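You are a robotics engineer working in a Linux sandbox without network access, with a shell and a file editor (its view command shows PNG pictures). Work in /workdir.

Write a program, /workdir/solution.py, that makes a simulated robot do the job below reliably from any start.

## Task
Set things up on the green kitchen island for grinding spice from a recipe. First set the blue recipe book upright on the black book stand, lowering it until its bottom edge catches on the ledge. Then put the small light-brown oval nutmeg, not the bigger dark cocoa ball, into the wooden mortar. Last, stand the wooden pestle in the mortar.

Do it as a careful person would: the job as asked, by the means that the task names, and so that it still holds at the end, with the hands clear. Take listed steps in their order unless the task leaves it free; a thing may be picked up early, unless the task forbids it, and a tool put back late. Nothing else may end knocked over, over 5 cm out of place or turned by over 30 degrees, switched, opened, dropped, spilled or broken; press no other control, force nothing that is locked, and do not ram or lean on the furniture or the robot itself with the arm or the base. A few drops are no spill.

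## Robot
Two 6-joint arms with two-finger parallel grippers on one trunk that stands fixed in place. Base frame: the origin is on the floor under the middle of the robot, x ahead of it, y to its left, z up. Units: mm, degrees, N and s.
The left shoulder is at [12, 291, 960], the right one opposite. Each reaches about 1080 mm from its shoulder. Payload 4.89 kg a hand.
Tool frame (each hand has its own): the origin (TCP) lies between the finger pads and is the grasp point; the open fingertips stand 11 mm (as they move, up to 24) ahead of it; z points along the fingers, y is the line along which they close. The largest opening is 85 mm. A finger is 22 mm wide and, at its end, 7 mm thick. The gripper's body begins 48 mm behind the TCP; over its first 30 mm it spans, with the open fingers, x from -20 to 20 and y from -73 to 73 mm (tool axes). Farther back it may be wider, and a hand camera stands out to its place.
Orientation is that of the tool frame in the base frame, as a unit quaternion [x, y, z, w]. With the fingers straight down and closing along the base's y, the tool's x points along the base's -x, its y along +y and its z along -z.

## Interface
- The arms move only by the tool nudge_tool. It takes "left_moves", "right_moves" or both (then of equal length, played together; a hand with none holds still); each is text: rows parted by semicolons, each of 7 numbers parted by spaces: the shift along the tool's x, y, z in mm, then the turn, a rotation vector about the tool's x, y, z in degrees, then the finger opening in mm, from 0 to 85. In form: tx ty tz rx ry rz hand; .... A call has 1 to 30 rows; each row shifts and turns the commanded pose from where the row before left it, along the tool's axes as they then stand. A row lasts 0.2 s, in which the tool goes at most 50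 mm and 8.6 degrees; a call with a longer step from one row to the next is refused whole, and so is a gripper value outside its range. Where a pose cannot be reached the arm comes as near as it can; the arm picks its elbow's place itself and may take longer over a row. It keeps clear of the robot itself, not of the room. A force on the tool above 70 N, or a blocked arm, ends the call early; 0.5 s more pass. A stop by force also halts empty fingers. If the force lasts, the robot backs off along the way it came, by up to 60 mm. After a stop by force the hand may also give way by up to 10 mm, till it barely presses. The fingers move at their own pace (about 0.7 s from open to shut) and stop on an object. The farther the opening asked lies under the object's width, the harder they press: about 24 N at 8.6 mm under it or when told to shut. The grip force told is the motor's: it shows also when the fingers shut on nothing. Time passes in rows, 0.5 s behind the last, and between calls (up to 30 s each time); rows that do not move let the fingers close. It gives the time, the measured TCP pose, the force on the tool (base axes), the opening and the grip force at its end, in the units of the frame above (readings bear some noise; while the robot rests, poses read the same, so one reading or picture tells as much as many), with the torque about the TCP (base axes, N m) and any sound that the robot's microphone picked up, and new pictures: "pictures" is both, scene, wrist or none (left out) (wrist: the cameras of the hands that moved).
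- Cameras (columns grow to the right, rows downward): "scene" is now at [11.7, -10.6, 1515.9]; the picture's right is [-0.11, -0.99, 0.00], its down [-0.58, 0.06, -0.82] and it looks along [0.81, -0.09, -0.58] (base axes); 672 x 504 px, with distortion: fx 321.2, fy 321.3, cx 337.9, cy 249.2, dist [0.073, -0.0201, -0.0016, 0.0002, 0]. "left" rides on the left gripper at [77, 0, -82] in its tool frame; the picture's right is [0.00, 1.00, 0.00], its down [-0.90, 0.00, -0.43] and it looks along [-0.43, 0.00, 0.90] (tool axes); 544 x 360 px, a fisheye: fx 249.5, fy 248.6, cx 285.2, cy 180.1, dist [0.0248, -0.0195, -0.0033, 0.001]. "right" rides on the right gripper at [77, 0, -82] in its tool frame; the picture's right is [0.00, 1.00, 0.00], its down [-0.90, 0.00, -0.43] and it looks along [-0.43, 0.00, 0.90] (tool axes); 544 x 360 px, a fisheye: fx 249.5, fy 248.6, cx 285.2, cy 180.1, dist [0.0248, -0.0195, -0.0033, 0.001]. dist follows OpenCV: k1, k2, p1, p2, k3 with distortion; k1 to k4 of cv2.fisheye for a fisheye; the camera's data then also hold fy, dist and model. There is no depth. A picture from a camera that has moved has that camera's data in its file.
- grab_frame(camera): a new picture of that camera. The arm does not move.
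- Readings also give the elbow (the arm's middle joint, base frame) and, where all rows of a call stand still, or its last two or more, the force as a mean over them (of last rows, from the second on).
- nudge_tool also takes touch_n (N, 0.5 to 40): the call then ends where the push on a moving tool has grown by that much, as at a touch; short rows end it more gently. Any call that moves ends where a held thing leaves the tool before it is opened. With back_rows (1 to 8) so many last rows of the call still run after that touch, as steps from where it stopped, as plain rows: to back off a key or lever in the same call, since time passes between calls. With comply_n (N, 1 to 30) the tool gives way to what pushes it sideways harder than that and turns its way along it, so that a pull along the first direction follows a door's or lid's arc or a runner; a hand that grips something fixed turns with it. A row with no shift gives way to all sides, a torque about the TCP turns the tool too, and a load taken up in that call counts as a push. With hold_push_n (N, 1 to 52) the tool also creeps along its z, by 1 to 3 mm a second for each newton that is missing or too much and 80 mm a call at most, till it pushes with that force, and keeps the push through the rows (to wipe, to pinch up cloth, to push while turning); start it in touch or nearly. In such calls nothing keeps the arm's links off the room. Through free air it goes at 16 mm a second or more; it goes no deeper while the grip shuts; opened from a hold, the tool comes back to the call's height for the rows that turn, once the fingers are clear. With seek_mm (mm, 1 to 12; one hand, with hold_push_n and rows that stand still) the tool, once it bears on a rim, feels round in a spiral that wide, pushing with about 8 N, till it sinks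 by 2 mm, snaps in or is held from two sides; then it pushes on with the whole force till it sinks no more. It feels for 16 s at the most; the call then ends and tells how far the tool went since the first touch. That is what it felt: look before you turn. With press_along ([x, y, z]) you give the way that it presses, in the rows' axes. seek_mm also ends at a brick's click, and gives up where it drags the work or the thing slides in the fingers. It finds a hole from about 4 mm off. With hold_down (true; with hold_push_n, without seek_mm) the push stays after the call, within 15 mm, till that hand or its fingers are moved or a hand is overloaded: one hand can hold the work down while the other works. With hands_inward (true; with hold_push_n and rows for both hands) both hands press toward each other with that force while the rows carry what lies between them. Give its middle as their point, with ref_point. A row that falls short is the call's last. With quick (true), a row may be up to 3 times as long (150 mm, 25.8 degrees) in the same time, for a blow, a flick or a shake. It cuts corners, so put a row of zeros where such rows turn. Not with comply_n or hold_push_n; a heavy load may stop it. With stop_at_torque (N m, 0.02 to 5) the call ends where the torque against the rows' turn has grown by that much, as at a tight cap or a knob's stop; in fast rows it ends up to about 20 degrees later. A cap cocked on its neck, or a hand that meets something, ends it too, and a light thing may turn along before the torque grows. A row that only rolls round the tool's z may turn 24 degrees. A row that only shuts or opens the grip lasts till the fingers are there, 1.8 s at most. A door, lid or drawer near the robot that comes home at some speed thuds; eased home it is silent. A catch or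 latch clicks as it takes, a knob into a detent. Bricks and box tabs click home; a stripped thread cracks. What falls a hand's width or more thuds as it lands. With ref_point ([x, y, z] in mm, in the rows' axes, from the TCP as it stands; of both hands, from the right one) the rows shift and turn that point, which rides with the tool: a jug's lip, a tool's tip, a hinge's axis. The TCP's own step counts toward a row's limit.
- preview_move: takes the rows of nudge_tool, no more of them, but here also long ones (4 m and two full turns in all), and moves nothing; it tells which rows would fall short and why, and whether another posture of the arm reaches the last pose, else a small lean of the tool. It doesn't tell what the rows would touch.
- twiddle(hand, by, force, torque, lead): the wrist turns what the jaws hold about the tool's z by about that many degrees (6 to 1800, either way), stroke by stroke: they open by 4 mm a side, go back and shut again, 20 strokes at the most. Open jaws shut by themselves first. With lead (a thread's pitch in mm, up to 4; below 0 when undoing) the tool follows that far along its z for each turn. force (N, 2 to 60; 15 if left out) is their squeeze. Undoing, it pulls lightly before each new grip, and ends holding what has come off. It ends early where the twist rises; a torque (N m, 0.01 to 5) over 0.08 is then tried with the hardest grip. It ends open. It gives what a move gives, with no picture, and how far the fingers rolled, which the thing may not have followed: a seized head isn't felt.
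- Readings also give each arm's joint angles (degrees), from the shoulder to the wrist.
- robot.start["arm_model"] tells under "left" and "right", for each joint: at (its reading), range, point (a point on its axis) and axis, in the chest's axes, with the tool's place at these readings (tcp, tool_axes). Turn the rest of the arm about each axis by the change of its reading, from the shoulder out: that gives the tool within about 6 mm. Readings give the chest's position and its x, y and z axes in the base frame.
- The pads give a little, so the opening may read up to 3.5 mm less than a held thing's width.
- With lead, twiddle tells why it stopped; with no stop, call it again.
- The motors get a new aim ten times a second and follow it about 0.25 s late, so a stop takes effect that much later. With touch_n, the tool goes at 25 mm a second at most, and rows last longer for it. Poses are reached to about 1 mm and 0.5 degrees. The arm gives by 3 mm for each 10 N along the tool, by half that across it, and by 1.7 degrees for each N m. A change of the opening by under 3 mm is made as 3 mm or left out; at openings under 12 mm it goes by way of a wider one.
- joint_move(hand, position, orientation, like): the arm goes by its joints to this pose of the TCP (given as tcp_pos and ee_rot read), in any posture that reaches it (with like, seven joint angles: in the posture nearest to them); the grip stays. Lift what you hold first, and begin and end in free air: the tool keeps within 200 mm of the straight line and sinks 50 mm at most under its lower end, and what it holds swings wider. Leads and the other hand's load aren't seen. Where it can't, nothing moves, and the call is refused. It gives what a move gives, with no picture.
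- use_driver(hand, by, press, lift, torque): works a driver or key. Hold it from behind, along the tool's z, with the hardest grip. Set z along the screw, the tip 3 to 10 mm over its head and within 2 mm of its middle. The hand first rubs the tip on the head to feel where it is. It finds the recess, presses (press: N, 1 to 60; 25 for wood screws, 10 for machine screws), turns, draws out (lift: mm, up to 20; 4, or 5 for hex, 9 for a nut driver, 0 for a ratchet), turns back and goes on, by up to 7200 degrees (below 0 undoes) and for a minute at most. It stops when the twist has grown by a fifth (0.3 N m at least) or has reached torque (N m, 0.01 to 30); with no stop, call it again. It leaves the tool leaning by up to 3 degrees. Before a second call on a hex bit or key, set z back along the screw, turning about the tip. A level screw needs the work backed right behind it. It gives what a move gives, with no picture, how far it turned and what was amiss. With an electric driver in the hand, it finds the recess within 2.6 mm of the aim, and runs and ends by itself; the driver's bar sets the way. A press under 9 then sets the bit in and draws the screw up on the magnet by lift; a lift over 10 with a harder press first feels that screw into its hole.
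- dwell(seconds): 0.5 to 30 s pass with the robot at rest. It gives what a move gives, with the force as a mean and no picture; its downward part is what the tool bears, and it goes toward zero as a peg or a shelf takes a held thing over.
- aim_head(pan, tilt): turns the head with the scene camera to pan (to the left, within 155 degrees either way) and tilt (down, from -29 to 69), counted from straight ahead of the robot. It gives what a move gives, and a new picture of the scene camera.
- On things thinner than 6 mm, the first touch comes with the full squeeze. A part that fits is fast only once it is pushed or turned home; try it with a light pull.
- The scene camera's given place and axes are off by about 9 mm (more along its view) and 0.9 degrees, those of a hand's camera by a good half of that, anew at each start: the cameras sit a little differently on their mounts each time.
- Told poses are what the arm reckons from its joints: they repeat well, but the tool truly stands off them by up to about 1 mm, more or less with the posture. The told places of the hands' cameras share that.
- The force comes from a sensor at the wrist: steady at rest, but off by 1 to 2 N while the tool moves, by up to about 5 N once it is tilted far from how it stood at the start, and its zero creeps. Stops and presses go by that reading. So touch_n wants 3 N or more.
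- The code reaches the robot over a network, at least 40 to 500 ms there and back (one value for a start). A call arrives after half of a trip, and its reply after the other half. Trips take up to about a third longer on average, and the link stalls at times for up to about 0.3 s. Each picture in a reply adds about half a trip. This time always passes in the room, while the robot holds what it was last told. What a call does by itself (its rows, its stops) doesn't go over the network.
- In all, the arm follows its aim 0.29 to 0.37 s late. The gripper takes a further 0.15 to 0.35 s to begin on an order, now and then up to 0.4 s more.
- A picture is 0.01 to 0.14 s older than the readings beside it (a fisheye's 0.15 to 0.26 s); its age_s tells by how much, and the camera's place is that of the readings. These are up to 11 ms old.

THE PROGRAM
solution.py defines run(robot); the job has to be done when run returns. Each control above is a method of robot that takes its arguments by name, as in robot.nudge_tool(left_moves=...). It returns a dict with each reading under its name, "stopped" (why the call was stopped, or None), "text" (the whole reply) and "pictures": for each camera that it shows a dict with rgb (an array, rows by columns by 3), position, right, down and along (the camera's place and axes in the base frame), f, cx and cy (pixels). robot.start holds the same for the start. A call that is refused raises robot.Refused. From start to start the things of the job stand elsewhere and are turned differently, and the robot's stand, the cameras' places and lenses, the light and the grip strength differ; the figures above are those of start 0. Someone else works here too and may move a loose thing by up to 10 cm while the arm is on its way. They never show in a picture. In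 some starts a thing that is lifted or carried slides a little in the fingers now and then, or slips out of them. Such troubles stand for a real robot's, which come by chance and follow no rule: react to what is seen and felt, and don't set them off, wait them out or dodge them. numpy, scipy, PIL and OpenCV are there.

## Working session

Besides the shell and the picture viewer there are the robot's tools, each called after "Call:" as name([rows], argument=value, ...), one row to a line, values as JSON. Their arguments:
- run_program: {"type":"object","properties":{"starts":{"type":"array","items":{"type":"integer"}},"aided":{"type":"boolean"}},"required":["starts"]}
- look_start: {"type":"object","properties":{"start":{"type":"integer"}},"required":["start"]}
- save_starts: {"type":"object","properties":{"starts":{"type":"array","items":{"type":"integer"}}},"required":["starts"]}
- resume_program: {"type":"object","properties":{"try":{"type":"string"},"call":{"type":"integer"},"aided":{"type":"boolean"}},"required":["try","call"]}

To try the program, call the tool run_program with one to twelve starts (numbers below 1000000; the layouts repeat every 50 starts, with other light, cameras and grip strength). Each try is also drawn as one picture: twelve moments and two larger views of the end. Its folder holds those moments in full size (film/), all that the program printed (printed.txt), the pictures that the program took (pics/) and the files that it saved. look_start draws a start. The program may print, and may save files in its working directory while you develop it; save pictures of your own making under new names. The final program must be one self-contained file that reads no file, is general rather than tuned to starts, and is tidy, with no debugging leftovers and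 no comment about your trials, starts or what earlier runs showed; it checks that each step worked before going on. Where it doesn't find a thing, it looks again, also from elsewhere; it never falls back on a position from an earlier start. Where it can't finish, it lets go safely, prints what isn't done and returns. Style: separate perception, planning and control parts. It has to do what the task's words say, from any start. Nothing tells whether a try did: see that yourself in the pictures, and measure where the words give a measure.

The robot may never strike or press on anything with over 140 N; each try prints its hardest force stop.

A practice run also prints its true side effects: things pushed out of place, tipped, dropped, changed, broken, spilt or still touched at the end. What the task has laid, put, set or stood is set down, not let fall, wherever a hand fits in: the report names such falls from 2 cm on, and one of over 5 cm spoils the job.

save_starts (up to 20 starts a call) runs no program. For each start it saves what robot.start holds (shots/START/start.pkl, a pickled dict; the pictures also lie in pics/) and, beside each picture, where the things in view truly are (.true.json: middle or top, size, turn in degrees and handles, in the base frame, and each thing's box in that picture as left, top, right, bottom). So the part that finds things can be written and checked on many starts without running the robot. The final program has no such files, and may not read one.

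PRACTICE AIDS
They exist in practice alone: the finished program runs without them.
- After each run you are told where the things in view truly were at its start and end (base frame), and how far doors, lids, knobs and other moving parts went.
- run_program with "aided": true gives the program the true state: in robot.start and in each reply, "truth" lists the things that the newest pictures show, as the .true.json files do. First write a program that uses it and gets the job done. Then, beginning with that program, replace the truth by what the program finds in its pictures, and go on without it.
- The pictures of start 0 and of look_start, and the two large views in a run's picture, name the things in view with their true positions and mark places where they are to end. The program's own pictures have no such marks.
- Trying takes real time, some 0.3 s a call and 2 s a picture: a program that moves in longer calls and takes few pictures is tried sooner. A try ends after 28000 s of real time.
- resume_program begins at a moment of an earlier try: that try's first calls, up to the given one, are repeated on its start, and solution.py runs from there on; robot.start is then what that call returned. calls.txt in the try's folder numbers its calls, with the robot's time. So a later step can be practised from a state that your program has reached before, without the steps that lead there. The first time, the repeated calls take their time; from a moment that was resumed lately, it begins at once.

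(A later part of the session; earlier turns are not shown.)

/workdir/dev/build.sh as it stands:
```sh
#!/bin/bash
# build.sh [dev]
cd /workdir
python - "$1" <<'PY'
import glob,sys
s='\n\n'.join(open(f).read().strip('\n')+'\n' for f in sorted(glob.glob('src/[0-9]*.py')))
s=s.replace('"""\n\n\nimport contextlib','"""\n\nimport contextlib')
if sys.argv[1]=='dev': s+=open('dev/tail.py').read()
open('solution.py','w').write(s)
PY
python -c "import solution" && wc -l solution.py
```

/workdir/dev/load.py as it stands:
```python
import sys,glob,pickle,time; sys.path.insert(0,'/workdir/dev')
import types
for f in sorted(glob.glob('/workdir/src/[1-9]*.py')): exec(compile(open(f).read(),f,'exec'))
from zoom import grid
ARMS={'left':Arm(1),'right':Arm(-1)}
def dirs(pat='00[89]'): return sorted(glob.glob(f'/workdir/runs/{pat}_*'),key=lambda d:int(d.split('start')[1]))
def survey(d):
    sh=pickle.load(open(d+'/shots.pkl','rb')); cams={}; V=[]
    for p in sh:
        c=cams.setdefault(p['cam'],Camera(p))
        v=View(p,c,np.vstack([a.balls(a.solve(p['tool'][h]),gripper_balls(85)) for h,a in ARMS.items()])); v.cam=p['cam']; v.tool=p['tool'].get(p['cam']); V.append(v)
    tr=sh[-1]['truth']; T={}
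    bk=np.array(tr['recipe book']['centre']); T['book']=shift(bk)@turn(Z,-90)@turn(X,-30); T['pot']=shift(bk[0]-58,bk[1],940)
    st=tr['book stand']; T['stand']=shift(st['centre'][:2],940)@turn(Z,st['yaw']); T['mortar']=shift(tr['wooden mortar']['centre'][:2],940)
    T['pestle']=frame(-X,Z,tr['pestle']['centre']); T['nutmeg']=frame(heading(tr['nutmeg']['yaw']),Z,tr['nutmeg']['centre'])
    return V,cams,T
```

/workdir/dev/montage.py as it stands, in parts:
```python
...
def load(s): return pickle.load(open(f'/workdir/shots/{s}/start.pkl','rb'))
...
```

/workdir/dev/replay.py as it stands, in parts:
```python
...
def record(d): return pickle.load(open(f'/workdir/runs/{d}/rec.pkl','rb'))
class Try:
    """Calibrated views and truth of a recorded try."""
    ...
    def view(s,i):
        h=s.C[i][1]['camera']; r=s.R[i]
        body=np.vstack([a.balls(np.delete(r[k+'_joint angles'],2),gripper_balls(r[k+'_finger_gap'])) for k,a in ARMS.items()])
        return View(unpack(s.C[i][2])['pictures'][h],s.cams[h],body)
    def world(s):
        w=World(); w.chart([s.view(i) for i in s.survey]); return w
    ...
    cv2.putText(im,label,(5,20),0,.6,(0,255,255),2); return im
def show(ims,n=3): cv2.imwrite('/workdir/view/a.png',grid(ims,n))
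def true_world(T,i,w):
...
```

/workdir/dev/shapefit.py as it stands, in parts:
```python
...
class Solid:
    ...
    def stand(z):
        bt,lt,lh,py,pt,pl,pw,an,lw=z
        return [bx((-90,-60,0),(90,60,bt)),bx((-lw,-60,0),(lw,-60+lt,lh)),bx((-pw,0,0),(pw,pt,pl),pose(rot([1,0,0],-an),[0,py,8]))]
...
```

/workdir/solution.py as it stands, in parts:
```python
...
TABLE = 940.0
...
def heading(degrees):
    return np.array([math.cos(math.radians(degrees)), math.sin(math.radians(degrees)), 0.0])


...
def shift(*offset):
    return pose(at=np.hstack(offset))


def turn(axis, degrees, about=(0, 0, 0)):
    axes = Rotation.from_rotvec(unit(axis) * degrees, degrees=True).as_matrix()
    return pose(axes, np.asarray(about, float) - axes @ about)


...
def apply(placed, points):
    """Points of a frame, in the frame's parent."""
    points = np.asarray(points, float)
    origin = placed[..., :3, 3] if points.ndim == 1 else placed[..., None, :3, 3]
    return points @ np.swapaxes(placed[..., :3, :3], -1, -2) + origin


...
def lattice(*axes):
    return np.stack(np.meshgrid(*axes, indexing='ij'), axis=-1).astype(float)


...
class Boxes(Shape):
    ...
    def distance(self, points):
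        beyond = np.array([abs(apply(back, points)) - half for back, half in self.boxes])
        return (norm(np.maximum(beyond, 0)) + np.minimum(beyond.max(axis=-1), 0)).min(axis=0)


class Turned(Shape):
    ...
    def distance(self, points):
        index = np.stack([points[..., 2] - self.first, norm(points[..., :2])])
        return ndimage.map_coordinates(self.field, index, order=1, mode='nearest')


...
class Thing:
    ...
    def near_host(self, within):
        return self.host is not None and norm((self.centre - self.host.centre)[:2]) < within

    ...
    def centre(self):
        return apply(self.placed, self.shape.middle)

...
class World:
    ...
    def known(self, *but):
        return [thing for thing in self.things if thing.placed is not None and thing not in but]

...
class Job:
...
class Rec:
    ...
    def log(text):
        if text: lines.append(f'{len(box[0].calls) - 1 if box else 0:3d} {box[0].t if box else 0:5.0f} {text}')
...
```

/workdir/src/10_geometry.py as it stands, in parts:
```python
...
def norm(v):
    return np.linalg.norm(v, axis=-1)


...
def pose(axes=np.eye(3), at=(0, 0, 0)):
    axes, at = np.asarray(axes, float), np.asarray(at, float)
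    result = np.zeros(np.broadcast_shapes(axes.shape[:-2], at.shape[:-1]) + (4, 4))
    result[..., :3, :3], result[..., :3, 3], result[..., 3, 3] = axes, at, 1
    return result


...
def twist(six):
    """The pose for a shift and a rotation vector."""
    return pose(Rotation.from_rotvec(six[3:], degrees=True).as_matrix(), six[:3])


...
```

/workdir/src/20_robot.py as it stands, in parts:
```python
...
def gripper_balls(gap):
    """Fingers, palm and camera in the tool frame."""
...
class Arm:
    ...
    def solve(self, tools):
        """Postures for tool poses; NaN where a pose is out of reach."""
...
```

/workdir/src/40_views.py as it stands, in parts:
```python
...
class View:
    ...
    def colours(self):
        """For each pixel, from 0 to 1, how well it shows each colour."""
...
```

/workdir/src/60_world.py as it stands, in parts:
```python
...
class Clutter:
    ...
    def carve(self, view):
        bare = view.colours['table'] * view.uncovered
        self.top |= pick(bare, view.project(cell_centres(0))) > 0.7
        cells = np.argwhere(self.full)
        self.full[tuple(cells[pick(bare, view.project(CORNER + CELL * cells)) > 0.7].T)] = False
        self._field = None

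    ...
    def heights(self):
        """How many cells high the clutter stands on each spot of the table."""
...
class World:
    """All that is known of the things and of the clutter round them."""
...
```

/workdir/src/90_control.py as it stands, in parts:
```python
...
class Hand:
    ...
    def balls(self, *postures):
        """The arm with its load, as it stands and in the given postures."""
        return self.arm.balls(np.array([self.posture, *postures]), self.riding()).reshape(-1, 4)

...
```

```bash
cd /workdir; cat > dev/stale.py <<'EOF'

# ---- development only: makes beliefs stale, as if someone had moved the things ----
def _stale(log):
    f = Job.carry_out
    def g(job, e):
        w = job.world; R = np.random.default_rng(int(abs(w.stand.centre[0]) // 8 + len(e.words)))
        things = {'recipe book': [w.stand], 'nutmeg': [w.nutmeg, w.mortar], 'pestle': [w.pestle, w.mortar]}[e.thing.name]
        for t in things:
            for _ in range(300):
                d = R.uniform(50, 100) * heading(R.uniform(0, 360)); c = t.centre * [1, 1, 0] + d + Z * (TABLE + 12)
                T = shift(d) @ turn(Z, R.uniform(-20, 20), t.centre)
                foot = {'book stand': lattice([-90, 0, 90], [-60, 0, 60], [10]).reshape(-1, 3), 'mortar': np.array([72 * heading(a) + 50 * Z for a in range(0, 360, 30)]),
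                        'nutmeg': np.array([[0, 25, 0], [0, -25, 0], [0, 0, 25], [0, 0, -25.]]), 'pestle': lattice([0], [-25, 25], [-100, -50, 0, 50, 100]).reshape(-1, 3)}[t.name]
                p = apply(T @ t.placed, foot)
                if min([w.clutter.distance(p).min()] + [o.distance(p, 50).min() for o in w.known(t) if not (o.host is t and o.near_host(60))]) > 8 and 400 < c[0] < 860:
                    for o in w.known():
                        if o.host is t and o.near_host(60): o.placed = T @ o.placed
                    t.placed = T @ t.placed; log(f'STALE {t.name} {d[:2].round()}'); break
        return f(job, e)
    Job.carry_out = g
_instrument = instrument
def instrument(rec, log):
    _instrument(rec, log); _stale(log)
EOF
dev/build.sh dev; cat dev/stale.py >> solution.py; python -c "import solution"
```

```text
1850 solution.py
```

Call:
run_program(starts=[51,53,55,57,60,64,68,70,73,83,85,88], aided=true)

```text
start 51: the program ran to its end; ended at 337 s after 118 calls; force stops 0; side effects: none; picture: runs/019_start51/film.png
truly, at the start (base frame, mm): recipe book middle [638.0, -340.0, 1048.0], turned -90.0 degrees; book stand middle [848.0, 0.0, 1041.0], turned -155.0 degrees; nutmeg middle [613.0, -27.0, 950.0], turned -88.0 degrees; wooden mortar middle [742.0, 206.0, 993.0], turned 90.0 degrees; pestle middle [809.0, 414.0, 961.0], turned -180.0 degrees
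truly, at the end (base frame, mm): recipe book middle [851.0, -5.0, 1061.0], turned -155.0 degrees; book stand middle [848.0, 0.0, 1041.0], turned -155.0 degrees; nutmeg middle [753.0, 188.0, 989.0], turned -74.0 degrees; wooden mortar middle [742.0, 207.0, 993.0], turned 89.0 degrees; pestle middle [746.0, 229.0, 1075.0], turned 39.0 degrees; soup pot middle [580.0, -340.0, 1020.0], turned 90.0 degrees
truly, parts that move: left island drawer slides from 0 (shut) to 343 (open) mm: 0 at the start, 0 to 0 on the way, 0 at the end
t337 calls119 real782 cpu57 mem387

start 53: the program ran to its end; ended at 367 s after 124 calls; force stops 0; side effects: none; picture: runs/019_start53/film.png
truly, at the start (base frame, mm): recipe book middle [638.0, -340.0, 1048.0], turned -90.0 degrees; book stand middle [725.0, -18.0, 1041.0], turned -100.0 degrees; nutmeg middle [494.0, 337.0, 950.0], turned 81.0 degrees; wooden mortar middle [701.0, 231.0, 993.0], turned -143.0 degrees; pestle middle [809.0, 413.0, 961.0], turned -180.0 degrees
truly, at the end (base frame, mm): recipe book middle [730.0, -21.0, 1060.0], turned -100.0 degrees; book stand middle [726.0, -17.0, 1041.0], turned -100.0 degrees; nutmeg middle [725.0, 244.0, 990.0], turned 38.0 degrees; wooden mortar middle [701.0, 231.0, 993.0], turned -143.0 degrees; pestle middle [687.0, 214.0, 1075.0], turned 172.0 degrees; soup pot middle [580.0, -340.0, 1020.0], turned 90.0 degrees
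t367 calls125 real885 cpu83 mem338

start 55: the program ran to its end; ended at 465 s after 179 calls; force stops 1, the hardest at 76 N; side effects: island peas tipped; island peas was pushed out of place; picture: runs/019_start55/film.png
truly, at the start (base frame, mm): recipe book middle [638.0, -340.0, 1048.0], turned -90.0 degrees; book stand middle [770.0, 17.0, 1041.0], turned 161.0 degrees; nutmeg middle [582.0, 102.0, 950.0], turned -62.0 degrees; wooden mortar middle [811.0, 269.0, 993.0], turned 5.0 degrees; pestle middle [809.0, 413.0, 961.0], turned -180.0 degrees
truly, at the end (base frame, mm): recipe book middle [788.0, 31.0, 1060.0], turned 172.0 degrees; book stand middle [791.0, 35.0, 1041.0], turned 172.0 degrees; nutmeg middle [787.0, 251.0, 987.0], turned 35.0 degrees; wooden mortar middle [811.0, 269.0, 993.0], turned 5.0 degrees; pestle middle [831.0, 277.0, 1075.0], turned -41.0 degrees; soup pot middle [580.0, -340.0, 1020.0], turned 90.0 degrees
truly, parts that move: left island drawer slides from 0 (shut) to 343 (open) mm: 0 at the start, 0 to 0 on the way, 0 at the end
37 Trying again: the right arm did not get there: it fell short.
38 Trying again: the right arm did not get there: stopped in row 3 (right hand): the force on the tool passed its limit at 76 N (the readings are from after the stop); the commanded pose is now the measured one.
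100 Trying again: no hand can take the pestle where it lies.
109 Trying again: no hand can take the pestle where it lies.
117 Trying again: no hand can take the pestle where it lies.
124 Trying again: the left arm did not get there: it fell short.
126 Trying again: the left arm did not get there: stopped in row 9 (left hand): the held thing left the tool; the commanded pose is now the measured one.
132 Trying again: the fingers met something on their way to the pestle.
t465 calls180 real1088 cpu73 mem393

start 57: the program ran to its end; ended at 417 s after 132 calls; force stops 0; side effects: none; picture: runs/019_start57/film.png
truly, at the start (base frame, mm): recipe book middle [688.0, -290.0, 1048.0], turned -90.0 degrees; book stand middle [853.0, 61.0, 1041.0], turned -37.0 degrees; nutmeg middle [689.0, 247.0, 950.0], turned 44.0 degrees; wooden mortar middle [848.0, 285.0, 993.0], turned -73.0 degrees; pestle middle [859.0, 463.0, 961.0], turned -180.0 degrees
truly, at the end (base frame, mm): recipe book middle [851.0, 66.0, 1059.0], turned -37.0 degrees; book stand middle [854.0, 62.0, 1041.0], turned -37.0 degrees; nutmeg middle [837.0, 259.0, 986.0], turned -105.0 degrees; wooden mortar middle [848.0, 285.0, 993.0], turned -73.0 degrees; pestle middle [866.0, 274.0, 1075.0], turned -55.0 degrees; soup pot middle [630.0, -290.0, 1020.0], turned 90.0 degrees
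truly, parts that move: left island drawer slides from 0 (shut) to 343 (open) mm: 0 at the start, 0 to 0 on the way, 0 at the end
52 Trying again: no hand can take the nutmeg where it lies.
t417 calls133 real919 cpu80 mem392

start 60: the program ran to its end; ended at 414 s after 137 calls; force stops 0; side effects: none; picture: runs/019_start60/film.png
truly, at the start (base frame, mm): recipe book middle [588.0, -340.0, 1048.0], turned -90.0 degrees; book stand middle [796.0, -70.0, 1041.0], turned 5.0 degrees; nutmeg middle [577.0, -48.0, 950.0], turned 73.0 degrees; wooden mortar middle [676.0, 201.0, 993.0], turned 41.0 degrees; pestle middle [759.0, 414.0, 961.0], turned -180.0 degrees; soup pot middle [530.0, -340.0, 1020.0], turned 90.0 degrees
truly, at the end (base frame, mm): recipe book middle [789.0, -68.0, 1060.0], turned 3.0 degrees; book stand middle [796.0, -72.0, 1041.0], turned 3.0 degrees; nutmeg middle [666.0, 174.0, 990.0], turned 59.0 degrees; wooden mortar middle [677.0, 203.0, 993.0], turned 41.0 degrees; pestle middle [688.0, 222.0, 1075.0], turned -4.0 degrees; soup pot middle [530.0, -340.0, 1020.0], turned 90.0 degrees; lid middle [710.0, 520.0, 1052.0], turned -100.0 degrees; cocoa ball middle [520.0, 280.0, 956.0], turned 90.0 degrees
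truly, parts that move: left island drawer slides from 0 (shut) to 343 (open) mm: 0 at the start, 0 to 0 on the way, 0 at the end
t414 calls138 real925 cpu82 mem402

start 64: the program ran to its end; ended at 320 s after 118 calls; force stops 0; side effects: none; picture: runs/019_start64/film.png
truly, at the start (base frame, mm): recipe book middle [588.0, -390.0, 1048.0], turned -90.0 degrees; book stand middle [822.0, -109.0, 1041.0], turned -155.0 degrees; nutmeg middle [502.0, 342.0, 950.0], turned 66.0 degrees; wooden mortar middle [704.0, 132.0, 993.0], turned -22.0 degrees; pestle middle [759.0, 364.0, 961.0], turned -180.0 degrees
truly, at the end (base frame, mm): recipe book middle [823.0, -114.0, 1060.0], turned -155.0 degrees; book stand middle [823.0, -110.0, 1041.0], turned -155.0 degrees; nutmeg middle [691.0, 158.0, 990.0], turned -29.0 degrees; wooden mortar middle [710.0, 145.0, 993.0], turned -27.0 degrees; pestle middle [731.0, 146.0, 1075.0], turned -72.0 degrees; soup pot middle [530.0, -390.0, 1020.0], turned 90.0 degrees; lid middle [710.0, 470.0, 1052.0], turned -100.0 degrees
truly, parts that move: left island drawer slides from 0 (shut) to 343 (open) mm: 0 at the start, 0 to 0 on the way, 0 at the end
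67 Trying again: the right arm did not get there: it fell short.
t320 calls119 real769 cpu57 mem402

start 68: the program ran to its end; ended at 366 s after 134 calls; force stops 0; side effects: none; picture: runs/019_start68/film.png
truly, at the start (base frame, mm): recipe book middle [588.0, -340.0, 1048.0], turned -90.0 degrees; book stand middle [762.0, -61.0, 1041.0], turned 73.0 degrees; nutmeg middle [462.0, 269.0, 950.0], turned 180.0 degrees; wooden mortar middle [704.0, 219.0, 993.0], turned 38.0 degrees; pestle middle [759.0, 413.0, 961.0], turned -180.0 degrees
truly, at the end (base frame, mm): recipe book middle [759.0, -62.0, 1059.0], turned 73.0 degrees; book stand middle [761.0, -61.0, 1041.0], turned 73.0 degrees; nutmeg middle [692.0, 195.0, 989.0], turned -79.0 degrees; wooden mortar middle [704.0, 219.0, 993.0], turned 38.0 degrees; pestle middle [715.0, 238.0, 1075.0], turned -7.0 degrees; soup pot middle [530.0, -340.0, 1020.0], turned 90.0 degrees; lid middle [710.0, 520.0, 1052.0], turned -100.0 degrees; cocoa ball middle [520.0, 280.0, 956.0], turned 90.0 degrees
truly, parts that move: left island drawer slides from 0 (shut) to 343 (open) mm: 0 at the start, 0 to 0 on the way, 0 at the end
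t366 calls135 real889 cpu77 mem368

start 70: the program ran to its end; ended at 361 s after 125 calls; force stops 0; side effects: none; picture: runs/019_start70/film.png
truly, at the start (base frame, mm): recipe book middle [638.0, -290.0, 1048.0], turned -90.0 degrees; book stand middle [908.0, 15.0, 1041.0], turned 142.0 degrees; nutmeg middle [619.0, 423.0, 950.0], turned -157.0 degrees; wooden mortar middle [761.0, 232.0, 993.0], turned 70.0 degrees; pestle middle [809.0, 463.0, 961.0], turned -180.0 degrees
truly, at the end (base frame, mm): recipe book middle [905.0, 13.0, 1060.0], turned 142.0 degrees; book stand middle [908.0, 15.0, 1041.0], turned 142.0 degrees; nutmeg middle [763.0, 208.0, 989.0], turned 90.0 degrees; wooden mortar middle [761.0, 232.0, 993.0], turned 69.0 degrees; pestle middle [762.0, 252.0, 1075.0], turned 23.0 degrees; soup pot middle [580.0, -290.0, 1020.0], turned 90.0 degrees; cocoa ball middle [570.0, 330.0, 956.0], turned 90.0 degrees
truly, parts that move: left island drawer slides from 0 (shut) to 343 (open) mm: 0 at the start, 0 to 0 on the way, 0 at the end
t360 calls126 real842 cpu64 mem398

start 73: the program ran to its end; ended at 349 s after 125 calls; force stops 0; side effects: none; picture: runs/019_start73/film.png
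truly, at the start (base frame, mm): recipe book middle [638.0, -340.0, 1048.0], turned -90.0 degrees; book stand middle [719.0, -53.0, 1041.0], turned 158.0 degrees; nutmeg middle [621.0, 214.0, 950.0], turned 28.0 degrees; wooden mortar middle [762.0, 250.0, 993.0], turned 87.0 degrees; pestle middle [809.0, 414.0, 961.0], turned -180.0 degrees
truly, at the end (base frame, mm): recipe book middle [715.0, -56.0, 1060.0], turned 158.0 degrees; book stand middle [719.0, -53.0, 1041.0], turned 158.0 degrees; wooden mortar middle [762.0, 250.0, 993.0], turned 87.0 degrees; pestle middle [761.0, 272.0, 1075.0], turned -77.0 degrees; soup pot middle [580.0, -340.0, 1020.0], turned 90.0 degrees
truly, parts that move: left island drawer slides from 0 (shut) to 343 (open) mm: 0 at the start, 0 to 0 on the way, 0 at the end
51 Trying again: no hand can take the nutmeg where it lies.
t349 calls126 real817 cpu58 mem360

start 83: the program ran to its end; ended at 406 s after 147 calls; force stops 0; side effects: none; picture: runs/019_start83/film.png
truly, at the start (base frame, mm): recipe book middle [638.0, -340.0, 1048.0], turned -90.0 degrees; book stand middle [862.0, -2.0, 1041.0], turned -100.0 degrees; nutmeg middle [522.0, 115.0, 950.0], turned 16.0 degrees; wooden mortar middle [771.0, 262.0, 993.0], turned -100.0 degrees; pestle middle [809.0, 414.0, 961.0], turned -180.0 degrees
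truly, at the end (base frame, mm): recipe book middle [867.0, -4.0, 1060.0], turned -100.0 degrees; book stand middle [863.0, -2.0, 1041.0], turned -100.0 degrees; nutmeg middle [774.0, 290.0, 987.0], turned 122.0 degrees; wooden mortar middle [771.0, 262.0, 993.0], turned -100.0 degrees; pestle middle [770.0, 242.0, 1075.0], turned -148.0 degrees; soup pot middle [580.0, -340.0, 1020.0], turned 90.0 degrees
truly, parts that move: left island drawer slides from 0 (shut) to 343 (open) mm: 0 at the start, 0 to 0 on the way, 0 at the end
98 Trying again: the mortar is out of reach with this grasp.
102 Trying again: the mortar is out of reach with this grasp.
107 Trying again: the mortar is out of reach with this grasp.
t406 calls148 real984 cpu67 mem397

start 85: the program ran to its end; ended at 409 s after 133 calls; force stops 0; side effects: none; picture: runs/019_start85/film.png
truly, at the start (base frame, mm): recipe book middle [638.0, -290.0, 1048.0], turned -90.0 degrees; book stand middle [851.0, 36.0, 1041.0], turned -1.0 degrees; nutmeg middle [663.0, -2.0, 950.0], turned 29.0 degrees; wooden mortar middle [741.0, 309.0, 993.0], turned 45.0 degrees; pestle middle [809.0, 463.0, 961.0], turned -180.0 degrees; soup pot middle [580.0, -290.0, 1020.0], turned 90.0 degrees
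truly, at the end (base frame, mm): recipe book middle [847.0, 38.0, 1059.0], turned -1.0 degrees; book stand middle [851.0, 36.0, 1041.0], turned -1.0 degrees; nutmeg middle [729.0, 289.0, 988.0], turned 0.0 degrees; wooden mortar middle [741.0, 309.0, 993.0], turned 45.0 degrees; pestle middle [756.0, 325.0, 1075.0], turned -2.0 degrees; soup pot middle [580.0, -290.0, 1020.0], turned 90.0 degrees; cocoa ball middle [570.0, 330.0, 956.0], turned 90.0 degrees
truly, parts that move: left island drawer slides from 0 (shut) to 343 (open) mm: 0 at the start, 0 to 0 on the way, 0 at the end
34 Trying again: there is no free way for the arm.
t409 calls134 real935 cpu90 mem397

start 88: the program ran to its end; ended at 361 s after 130 calls; force stops 0; side effects: none; picture: runs/019_start88/film.png
truly, at the start (base frame, mm): recipe book middle [638.0, -340.0, 1048.0], turned -90.0 degrees; book stand middle [731.0, 0.0, 1041.0], turned -118.0 degrees; nutmeg middle [483.0, 212.0, 950.0], turned 107.0 degrees; wooden mortar middle [768.0, 266.0, 993.0], turned 35.0 degrees; pestle middle [809.0, 414.0, 961.0], turned -180.0 degrees
truly, at the end (base frame, mm): recipe book middle [812.0, -10.0, 1061.0], turned -119.0 degrees; book stand middle [808.0, -6.0, 1041.0], turned -119.0 degrees; nutmeg middle [746.0, 258.0, 990.0], turned 30.0 degrees; wooden mortar middle [768.0, 266.0, 993.0], turned 35.0 degrees; pestle middle [773.0, 286.0, 1075.0], turned -9.0 degrees; soup pot middle [580.0, -340.0, 1020.0], turned 90.0 degrees
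t361 calls131 real860 cpu74 mem354
```

```bash
cd /workdir; f(){ awk -v a=$2 -v b=$3 '($1+0>=a && $1+0<=b)' runs/019_start$1/log.txt | grep -v "^      " | sed 's/ true\[[^]]*\]//; s/  */ /g' | cut -c1-125; echo; }; f 88 26 50; f 55 33 44;  f 64 63 70; f 55 96 136 | grep -v "^ *[0-9]* [0-9]* [lr] [0-9]* .*g85"
```

```text
 26 51 l 19 [ 400 450 1351] g85.0/85.1 0.0N F[0.4, -0.3, -0.1] 
 26 51 chart 0.85/507 0.70/745 0.87/342 0.74/822 0.91/345 0.88/214
 26 51 STALE book stand [-11. -97.]
 26 51 PICK_UP recipe book
 26 51 grasp right cost37 gap26 at[ 0 0 94] z[-0.71 0. -0.71] phi-45 s-1
 27 68 r 1 [ 400 -450 1351] g26.0/26.0 0.1N F[0.7, -1.1, -0.2] 
 28 72 r 19 [ 714 -405 1184] g26.0/26.0 0.0N F[-0.5, 1.0, -1.5] 
 29 79 l 26 [ 546 -251 1186] g85.0/85.1 0.3N F[-0.5, 1.9, -0.1] 
 31 79 locate recipe book v2 True [0.70/201] err[1 0 0] yaw-90.0 tilt12 up29
 32 85 r 23T [ 685 -340 1130] g26.0/26.0 0.0N F[0.6, 0.1, -1.3] 
 33 86 r 1 [ 685 -340 1130] g0.00/16.1 26.6N F[0.9, 0.4, -0.9] 
 34 88 r 7 [ 679 -341 1155] g0.00/16.1 26.6N F[0.7, 0.8, -4.8] 
 34 88 SET_DOWN recipe book
 34 88 goal at[ 0 -10 120] up18
 35 96 r 28 [ 664 -63 1258] g0.00/16.1 26.5N F[1.0, -0.2, -4.5] 
 36 102 l 22 [ 477 -48 1213] g85.0/85.1 0.1N F[-1.4, 2.4, -0.5] 
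 38 102 locate book stand v2 False [0.16/121 s0.53/143] err[-11 -98 0] yaw-118.0 tilt0 up0
 39 111 l 28 [ 711 67 1135] g85.0/85.1 0.0N F[0.0, 0.5, 0.7] 
 40 111 locate book stand v3 False [0.10/232 s0.52/223] err[-11 -98 0] yaw-118.0 tilt0 up0
 41 120 l 30 [ 774 34 1170] g85.0/85.1 0.2N F[0.4, -0.3, 0.4] 
 42 123 !! book stand moved [731.0, 0.0, 1041.0] -118.0 -> [807.0, -6.0, 1041.0] -119.0
 42 123 l 9 [ 765 31 1172] g85.0/85.1 0.0N F[0.7, -0.6, 0.4] 
 43 123 locate book stand v4 False [0.08/327 s0.38/324] err[-87 -92 0] yaw-119.0 tilt0 up0
 44 131 l 19 [ 640 151 1134] g85.0/85.1 0.1N F[-0.2, 1.1, 0.0] 
 45 131 locate book stand v5 False [0.07/445 s0.30/492] err[-87 -92 0] yaw-119.0 tilt0 up0
 46 141 l 20 [ 473 -59 1160] g85.0/85.1 0.1N F[-1.9, 2.8, -1.1] 
 47 141 locate book stand v5 True [0.06/500 s0.48/430] err[2 1 0] yaw-119.0 tilt0 up0
 47 141 follow True [0.74/550 0.74/548] [-1.7 0. -0.1 -0.2 -0.3 -0.2] err[1 0 2] yaw-104.0 tilt2
 47 141 goal at[ 0 -16 121] up15
 48 149 r 11 [ 823 -15 1181] g0.00/16.1 26.6N F[0.1, -1.0, -3.8] 
 50 149 locate book stand v2 True [0.60/128 s0.61/127] err[3 1 0] yaw-119.0 tilt0 up0
 50 149 follow True [0.73/191 0.74/190] [-0.8 -0. -0.2 0.5 -0.1 0.3] err[2 0 1] yaw-120.0 tilt3
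 50 149 goal at[ 0 -16 121] up15

 33 86 r 1 [ 684 -340 1129] g0.00/16.0 26.7N F[-1.0, -0.7, 1.7] 
 34 89 r 7 [ 678 -341 1154] g0.00/16.0 26.6N F[0.2, -0.4, -3.3] 
 34 89 SET_DOWN recipe book
 34 89 goal at[ 0 -10 120] up18
 35 94 l 26 [ 399 450 1348] g85.0/85.2 0.0N F[0.1, -0.7, 0.2] 
 36 103 r 30 [ 601 -194 1346] g0.00/16.0 26.1N F[-0.2, -0.1, -3.2] 
 37 108 !! book stand moved [770.0, 17.0, 1041.0] 161.0 -> [773.0, 19.0, 1041.0] 162.0
 37 108 r 24 [ 749 -106 1330] g0.00/16.0 26.6N F[-13.5, -13.5, 49.4] 
 37 108 PRINT Trying again: the right arm did not get there: it fell short.
 37 108 SET_DOWN recipe book
 37 108 goal at[ 0 -10 120] up18
 38 109 !! book stand moved [773.0, 19.0, 1041.0] 162.0 -> [791.0, 36.0, 1041.0] 172.0
 38 109 r 6 [ 751 -105 1328] g0.00/16.0 26.8N F[1.3, -0.1, -0.9] stopped in row 3 (right hand): the force on the tool passed 
 38 109 PRINT Trying again: the right arm did not get there: stopped in row 3 (right hand): the force on the tool passed its 
 38 109 SET_DOWN recipe book
 38 109 goal at[ 0 -10 120] up18
 39 111 r 6 [ 764 -103 1296] g0.00/16.0 27.2N F[0.5, 0.1, -1.7] 
 40 117 l 19 [ 743 167 1227] g85.0/85.2 0.0N F[-0.5, 0.7, -2.0] 
 42 117 locate book stand v2 False [0.16/59 s0.39/68] err[ -3 -107 0] yaw172.0 tilt0 up0
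 43 123 l 18 [ 643 -14 1148] g85.0/85.2 0.0N F[0.3, 1.3, 1.3] 
 44 123 locate book stand v3 False [0.09/250 s0.56/190] err[ -3 -107 0] yaw172.0 tilt0 up0

 63 171 l 1 [502 344 966] g24.0/24.4 0.1N F[-0.7, 0.3, 0.8] 
 64 172 l 1 [502 343 966] g20.5/20.8 0.4N F[-0.7, 0.1, 0.6] 
 65 174 l 1 [502 343 966] g17.5/19.9 6.7N F[-0.7, 0.3, 0.7] 
 66 176 l 7 [496 345 991] g17.5/19.9 6.3N F[-1.1, 0.2, 0.1] 
 66 176 SET_DOWN nutmeg
 66 176 goal at[ 0 21 51] up78
 67 182 r 25 [ 414 -457 1341] g25.0/25.6 0.1N F[0.2, 0.3, 0.2] 
 67 182 PRINT Trying again: the right arm did not get there: it fell short.
 67 182 SET_DOWN nutmeg
 67 182 goal at[ 0 21 51] up78
 68 186 l 15 [ 680 271 1132] g17.5/19.9 6.4N F[-1.2, 0.8, 0.3] 
 69 194 r 27 [ 777 -1 1159] g25.0/25.6 0.0N F[-0.6, -1.8, 0.5] 

 96 250 l 1 [ 631 408 1028] g50.0/50.0 0.1N F[0.1, 0.3, 1.5] 
 97 257 r 30 [ 661 146 1143] g25.0/25.6 0.0N F[0.9, -0.2, 0.6] 
 98 263 r 25 [ 552 206 1075] g25.0/25.6 0.0N F[0.9, 0.6, 1.5] 
100 263 locate pestle v2 True [0.22/104 s0.71/95 0.24/31] err[-2 -2 -1] yaw-180.0 tilt9 up90 pep1/41.2
100 263 PICK_UP pestle
100 263 PRINT Trying again: no hand can take the pestle where it lies.
101 272 r 30 [ 681 311 1183] g25.0/25.6 0.1N F[0.5, 0.5, -0.1] 
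102 273 r 4 [ 679 310 1185] g25.0/25.6 0.0N F[0.5, 0.1, 0.1] 
104 277 l 13 [ 638 596 1082] g50.0/50.0 0.0N F[-0.3, 0.8, 0.0] 
106 282 r 16 [ 589 288 1079] g25.0/25.6 0.1N F[0.7, 0.2, 1.6] 
108 285 l 13 [ 768 439 1145] g50.0/50.0 0.0N F[-0.1, 0.0, 0.4] 
109 285 locate pestle v4 True [0.62/259 s0.62/259 0.21/136] err[ 0 -1 -1] yaw-180.0 tilt9 up90 pep4/27.8
109 285 PICK_UP pestle
109 285 PRINT Trying again: no hand can take the pestle where it lies.
110 293 r 13 [ 616 357 1152] g25.0/25.6 0.0N F[0.5, 0.1, 0.5] 
112 295 l 5 [ 777 433 1147] g50.0/50.0 0.1N F[0.0, 0.0, 0.3] 
114 299 r 13 [ 591 288 1080] g25.0/25.6 0.1N F[0.6, 0.6, 1.3] 
116 303 l 16 [ 698 731 1148] g50.0/50.0 0.1N F[0.0, 0.6, -0.7] 
117 303 locate pestle v4 True [0.64/249] err[ 0 -1 -1] yaw-180.0 tilt9 up90 pep5/21.0
117 303 PICK_UP pestle
117 303 PRINT Trying again: no hand can take the pestle where it lies.
118 308 r 16 [ 681 311 1185] g25.0/25.6 0.1N F[0.5, 0.1, 0.2] 
120 312 l 12 [ 793 571 1070] g50.0/49.6 0.0N F[-2.9, 3.3, 7.4] 
122 316 r 16 [ 591 289 1079] g25.0/25.6 0.1N F[0.9, 0.3, 1.7] 
124 324 l 30 [ 756 563 1072] g50.0/61.2 13.6N F[-0.6, -4.1, 39.4] 
124 324 PRINT Trying again: the left arm did not get there: it fell short.
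124 324 PICK_UP pestle
124 324 grasp left cost62 gap38 at[ 8 1 63] z[-0.7 -0.12 -0.71] phi-45 s1
125 330 l 1 [ 756 563 1072] g38.0/61.2 13.6N F[-0.3, -4.0, 39.8] 
126 332 l 16 [ 690 489 1042] g38.0/68.4 0.0N F[0.6, 0.7, 0.6] stopped in row 9 (left hand): the held thing left the tool; the
126 332 PRINT Trying again: the left arm did not get there: stopped in row 9 (left hand): the held thing left the tool; the c
126 332 PICK_UP pestle
126 332 grasp left cost60 gap38 at[ 8 1 63] z[-0.7 -0.12 -0.71] phi-45 s1
127 335 l 8 [ 682 423 1031] g38.0/38.4 0.0N F[-0.2, 0.8, 1.4] 
128 340 r 20 [ 681 311 1185] g25.0/25.6 0.0N F[0.0, 0.4, 0.5] 
130 340 locate pestle v2 True [0.64/139] err[ 0 -1 -1] yaw-180.0 tilt9 up90 pep13/14.9
131 344 l 24T [ 711 419 1005] g38.0/38.4 0.0N F[0.3, 0.1, 1.4] stopped in row 13 (left hand): the force on the tool changed b
132 346 l 7 [ 683 424 1030] g38.0/38.4 0.1N F[0.2, 0.2, 1.4] 
132 346 PRINT Trying again: the fingers met something on their way to the pestle.
134 346 locate pestle v2 True [0.65/141] err[ 1 -1 -1] yaw-180.0 tilt9 up90 pep27/10.2
134 346 PICK_UP pestle
134 346 grasp left cost66 gap38 at[11 2 3] z[-0.98 -0.17 0. ] phi-90 s1
135 351 l 15 [ 806 429 1060] g38.0/38.4 0.0N F[0.0, -0.2, -0.4] 
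136 355 r 16 [ 591 289 1080] g25.0/25.6 0.0N F[0.8, 0.8, 1.3] 
```

```bash
cd /workdir/dev; cat > t37.py <<'EOF'
from replay import *
np.set_printoptions(suppress=True,precision=0)
C=record(sys.argv[1]); r={}; tr={}; w=World()
for i,(n,kw,x) in enumerate(C):
    if n=='nudge_tool' and i in eval(sys.argv[2]):
        h='left' if 'left_moves' in kw else 'right'; T=pose(Rotation.from_quat(r[h+'_ee_rot']).as_matrix(),r[h+'_tcp_pos']); s=tr['book stand']; w.stand.placed=shift(s['centre'][:2],940)@turn(Z,s['yaw']); out=[]
        for row in kw[h+'_moves'].split(';'):
            T=T@twist(np.array(row.split()[:6],float)); B=ARMS[h].balls(ARMS[h].solve(T),gripper_balls(r[h+'_finger_gap'])); d=w.stand.distance(B[:,:3],200)-B[:,3]; out.append(f'{d.min():.0f}/{d.argmin()}')
        print(i,h,' '.join(out))
    r={**r,**x}; tr.update({t['name']:t for t in x.get('truth') or []})
    if i in eval(sys.argv[2]): print('   ',i,[t['centre'] for t in x.get('truth') or [] if t['name']=='book stand'])
EOF
python t37.py 019_start88 "[39,40,41,42,43,44]"; cat ../runs/004_start2/calls.txt | wc -l; cat ../runs/019_start88/calls.txt | sed -n 40,44p | cut -c1-200
```

```text
39 left 136/8 136/8 136/8 136/8 136/8 136/8 136/8 136/8 136/8 136/8 136/8 136/8 136/8 136/8 136/8 136/8 136/8 136/8 136/8 136/8 136/8 136/8 111/47 73/47 55/47 55/47 55/47 55/47
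    39 [[731.0, 0.0, 1041.0]]
    40 [[731.0, 0.0, 1041.0]]
41 left 56/47 49/47 42/47 36/47 31/47 27/47 23/47 20/47 16/45 13/45 11/45 10/45 9/45 9/45 10/45 11/45 13/45 16/45 19/45 22/45 26/45 30/45 35/45 39/45 44/96 42/96 40/96 38/96 35/96 32/96
    41 [[731.0, 0.0, 1041.0]]
42 left 29/96 25/96 21/96 17/96 12/96 9/96 9/96 9/96 9/96
    42 [[807.0, -6.0, 1041.0]]
    43 [[807.0, -6.0, 1041.0]]
44 left 57/121 57/98 56/96 58/96 63/96 70/96 80/96 91/96 105/96 121/96 136/8 136/8 136/8 136/8 136/8 136/8 136/8 136/8 136/8
    44 [[807.0, -6.0, 1041.0]]
93
40 110.8 s grab_frame
41 120.1 s nudge_tool
42 122.6 s nudge_tool
43 122.7 s grab_frame
44 131.2 s nudge_tool
```

```bash
cd /workdir/dev; cat > t38.py <<'EOF'
from replay import *
T=Try(sys.argv[1]); w=T.world(); ims=[]
def hm(w):
    H=w.clutter.heights(); im=cv2.applyColorMap((H*12).astype(np.uint8),cv2.COLORMAP_JET); im[H==0]=(w.clutter.top[H==0]*120)[:,None]
    im=cv2.resize(im[20:90,110:175][::-1,::-1].copy(),None,fx=6,fy=6,interpolation=0)
    for t in T.C[0][2]['truth']+sum([c[2].get('truth') or [] for c in T.C[1:27]],[]):
        x,y,z=t['centre']; p=(int((174.5-(y+680)/8)*6),int((89.5-(x-300)/8)*6)); cv2.putText(im,f"{t['name'][-8:]} {z+t['size'][2]/2-940:.0f}",p,0,.35,(255,255,255),1); cv2.circle(im,p,2,(255,255,255),-1)
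    return im
ims.append(hm(w))
for i in eval(sys.argv[2]): w.clutter.carve(T.view(i))
ims.append(hm(w)); v=T.view(int(sys.argv[3])); im=(255*(v.rgb[:,:,::-1]/255)**.8).astype(np.uint8); 
b=cv2.cvtColor((255*v.colours['table']).astype(np.uint8),cv2.COLOR_GRAY2BGR)
top=np.hstack(ims); bot=np.hstack([im,b]); W=max(top.shape[1],bot.shape[1])
cv2.imwrite('/workdir/view/a.png',np.vstack([np.pad(x,((0,0),(0,W-x.shape[1]),(0,0))) for x in (top,bot)]))
EOF
python t38.py 019_start55 "[103,105,107,109,111,113,115,117,119,121,123]" 105
```

```text
(no output)
```

View /workdir/view/a.png

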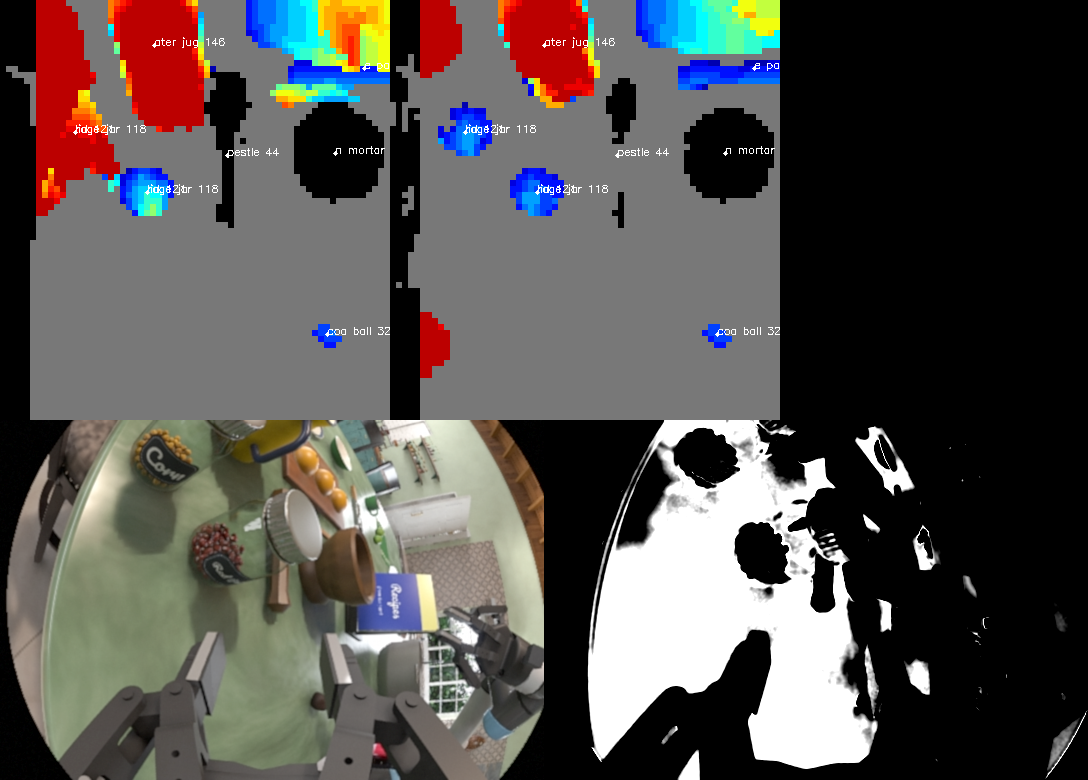

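```bash
cd /workdir/dev; cat > t39.py <<'EOF'
from replay import *
import os
first=True; out=[]
for d in sorted(glob.glob('/workdir/runs/01[678]_*/rec.pkl')):
    C=pickle.load(open(d,'rb')); J={(t['name'],tuple(t['centre'][:2])):t for c in C[:27] for t in c[2].get('truth') or [] if 'jar' in t['name'] or 'lid' in t['name'] or 'jug' in t['name']}
    if first: print([(k,t['size'],t['centre'][2]) for k,t in J.items()]); first=False
    jars=[k[1] for k in J if k[0]=='lid']; r={}; best=(999,)
    for i,(n,kw,x) in enumerate(C):
        if n=='nudge_tool':
            h='left' if 'left_moves' in kw else 'right'; T=pose(Rotation.from_quat(r[h+'_ee_rot']).as_matrix(),r[h+'_tcp_pos']); Ts=[]
            for row in kw[h+'_moves'].split(';'): T=T@twist(np.array(row.split()[:6],float)); Ts.append(T)
            b=gripper_balls(r[h+'_finger_gap']); B=ARMS[h].balls(ARMS[h].solve(np.array(Ts)),b)
            for j in jars:
                e=np.stack([norm(B[...,:2]-j)-36,B[...,2]-1061],-1); D=np.nan_to_num(norm(np.maximum(e,0))+np.minimum(e.max(-1),0)-B[...,3],nan=999)
                if D.min()<best[0]: best=(round(D.min()),i)
        r={**r,**x}
    out.append(f"{d[14:-8].replace('start','')}:{best[0]}@{best[1]}")
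print(' '.join(out))
EOF
python t39.py
```

```text
[(('lid', (760.0, 470.0)), [65.0, 64.0, 18.0], 1052.0), (('red peas storage jar', (760.0, 470.0)), [76.0, 76.0, 118.0], 999.0), (('lid', (840.0, 565.0)), [65.0, 64.0, 18.0], 1052.0), (('corn storage jar', (840.0, 565.0)), [76.0, 76.0, 118.0], 999.0), (('water jug', (956.0, 460.0)), [163.0, 115.0, 146.0], 1013.0)]
016_0:0@116 016_10:10@116 016_11:15@84 016_12:21@107 016_13:15@179 016_14:15@85 016_17:28@94 016_18:20@117 016_2:0@83 016_5:13@88 016_8:7@96 016_9:21@95 017_16:16@259 017_19:16@117 017_20:18@91 017_22:7@101 017_23:16@85 017_24:2@104 017_25:15@92 017_26:17@85 017_27:16@106 017_28:15@86 017_29:15@98 018_15:9@90 018_21:16@84 018_30:16@91 018_31:15@84 018_32:15@92 018_33:19@132 018_34:16@97 018_35:18@121 018_36:1@82 018_37:14@98 018_38:19@81 018_39:14@82
```

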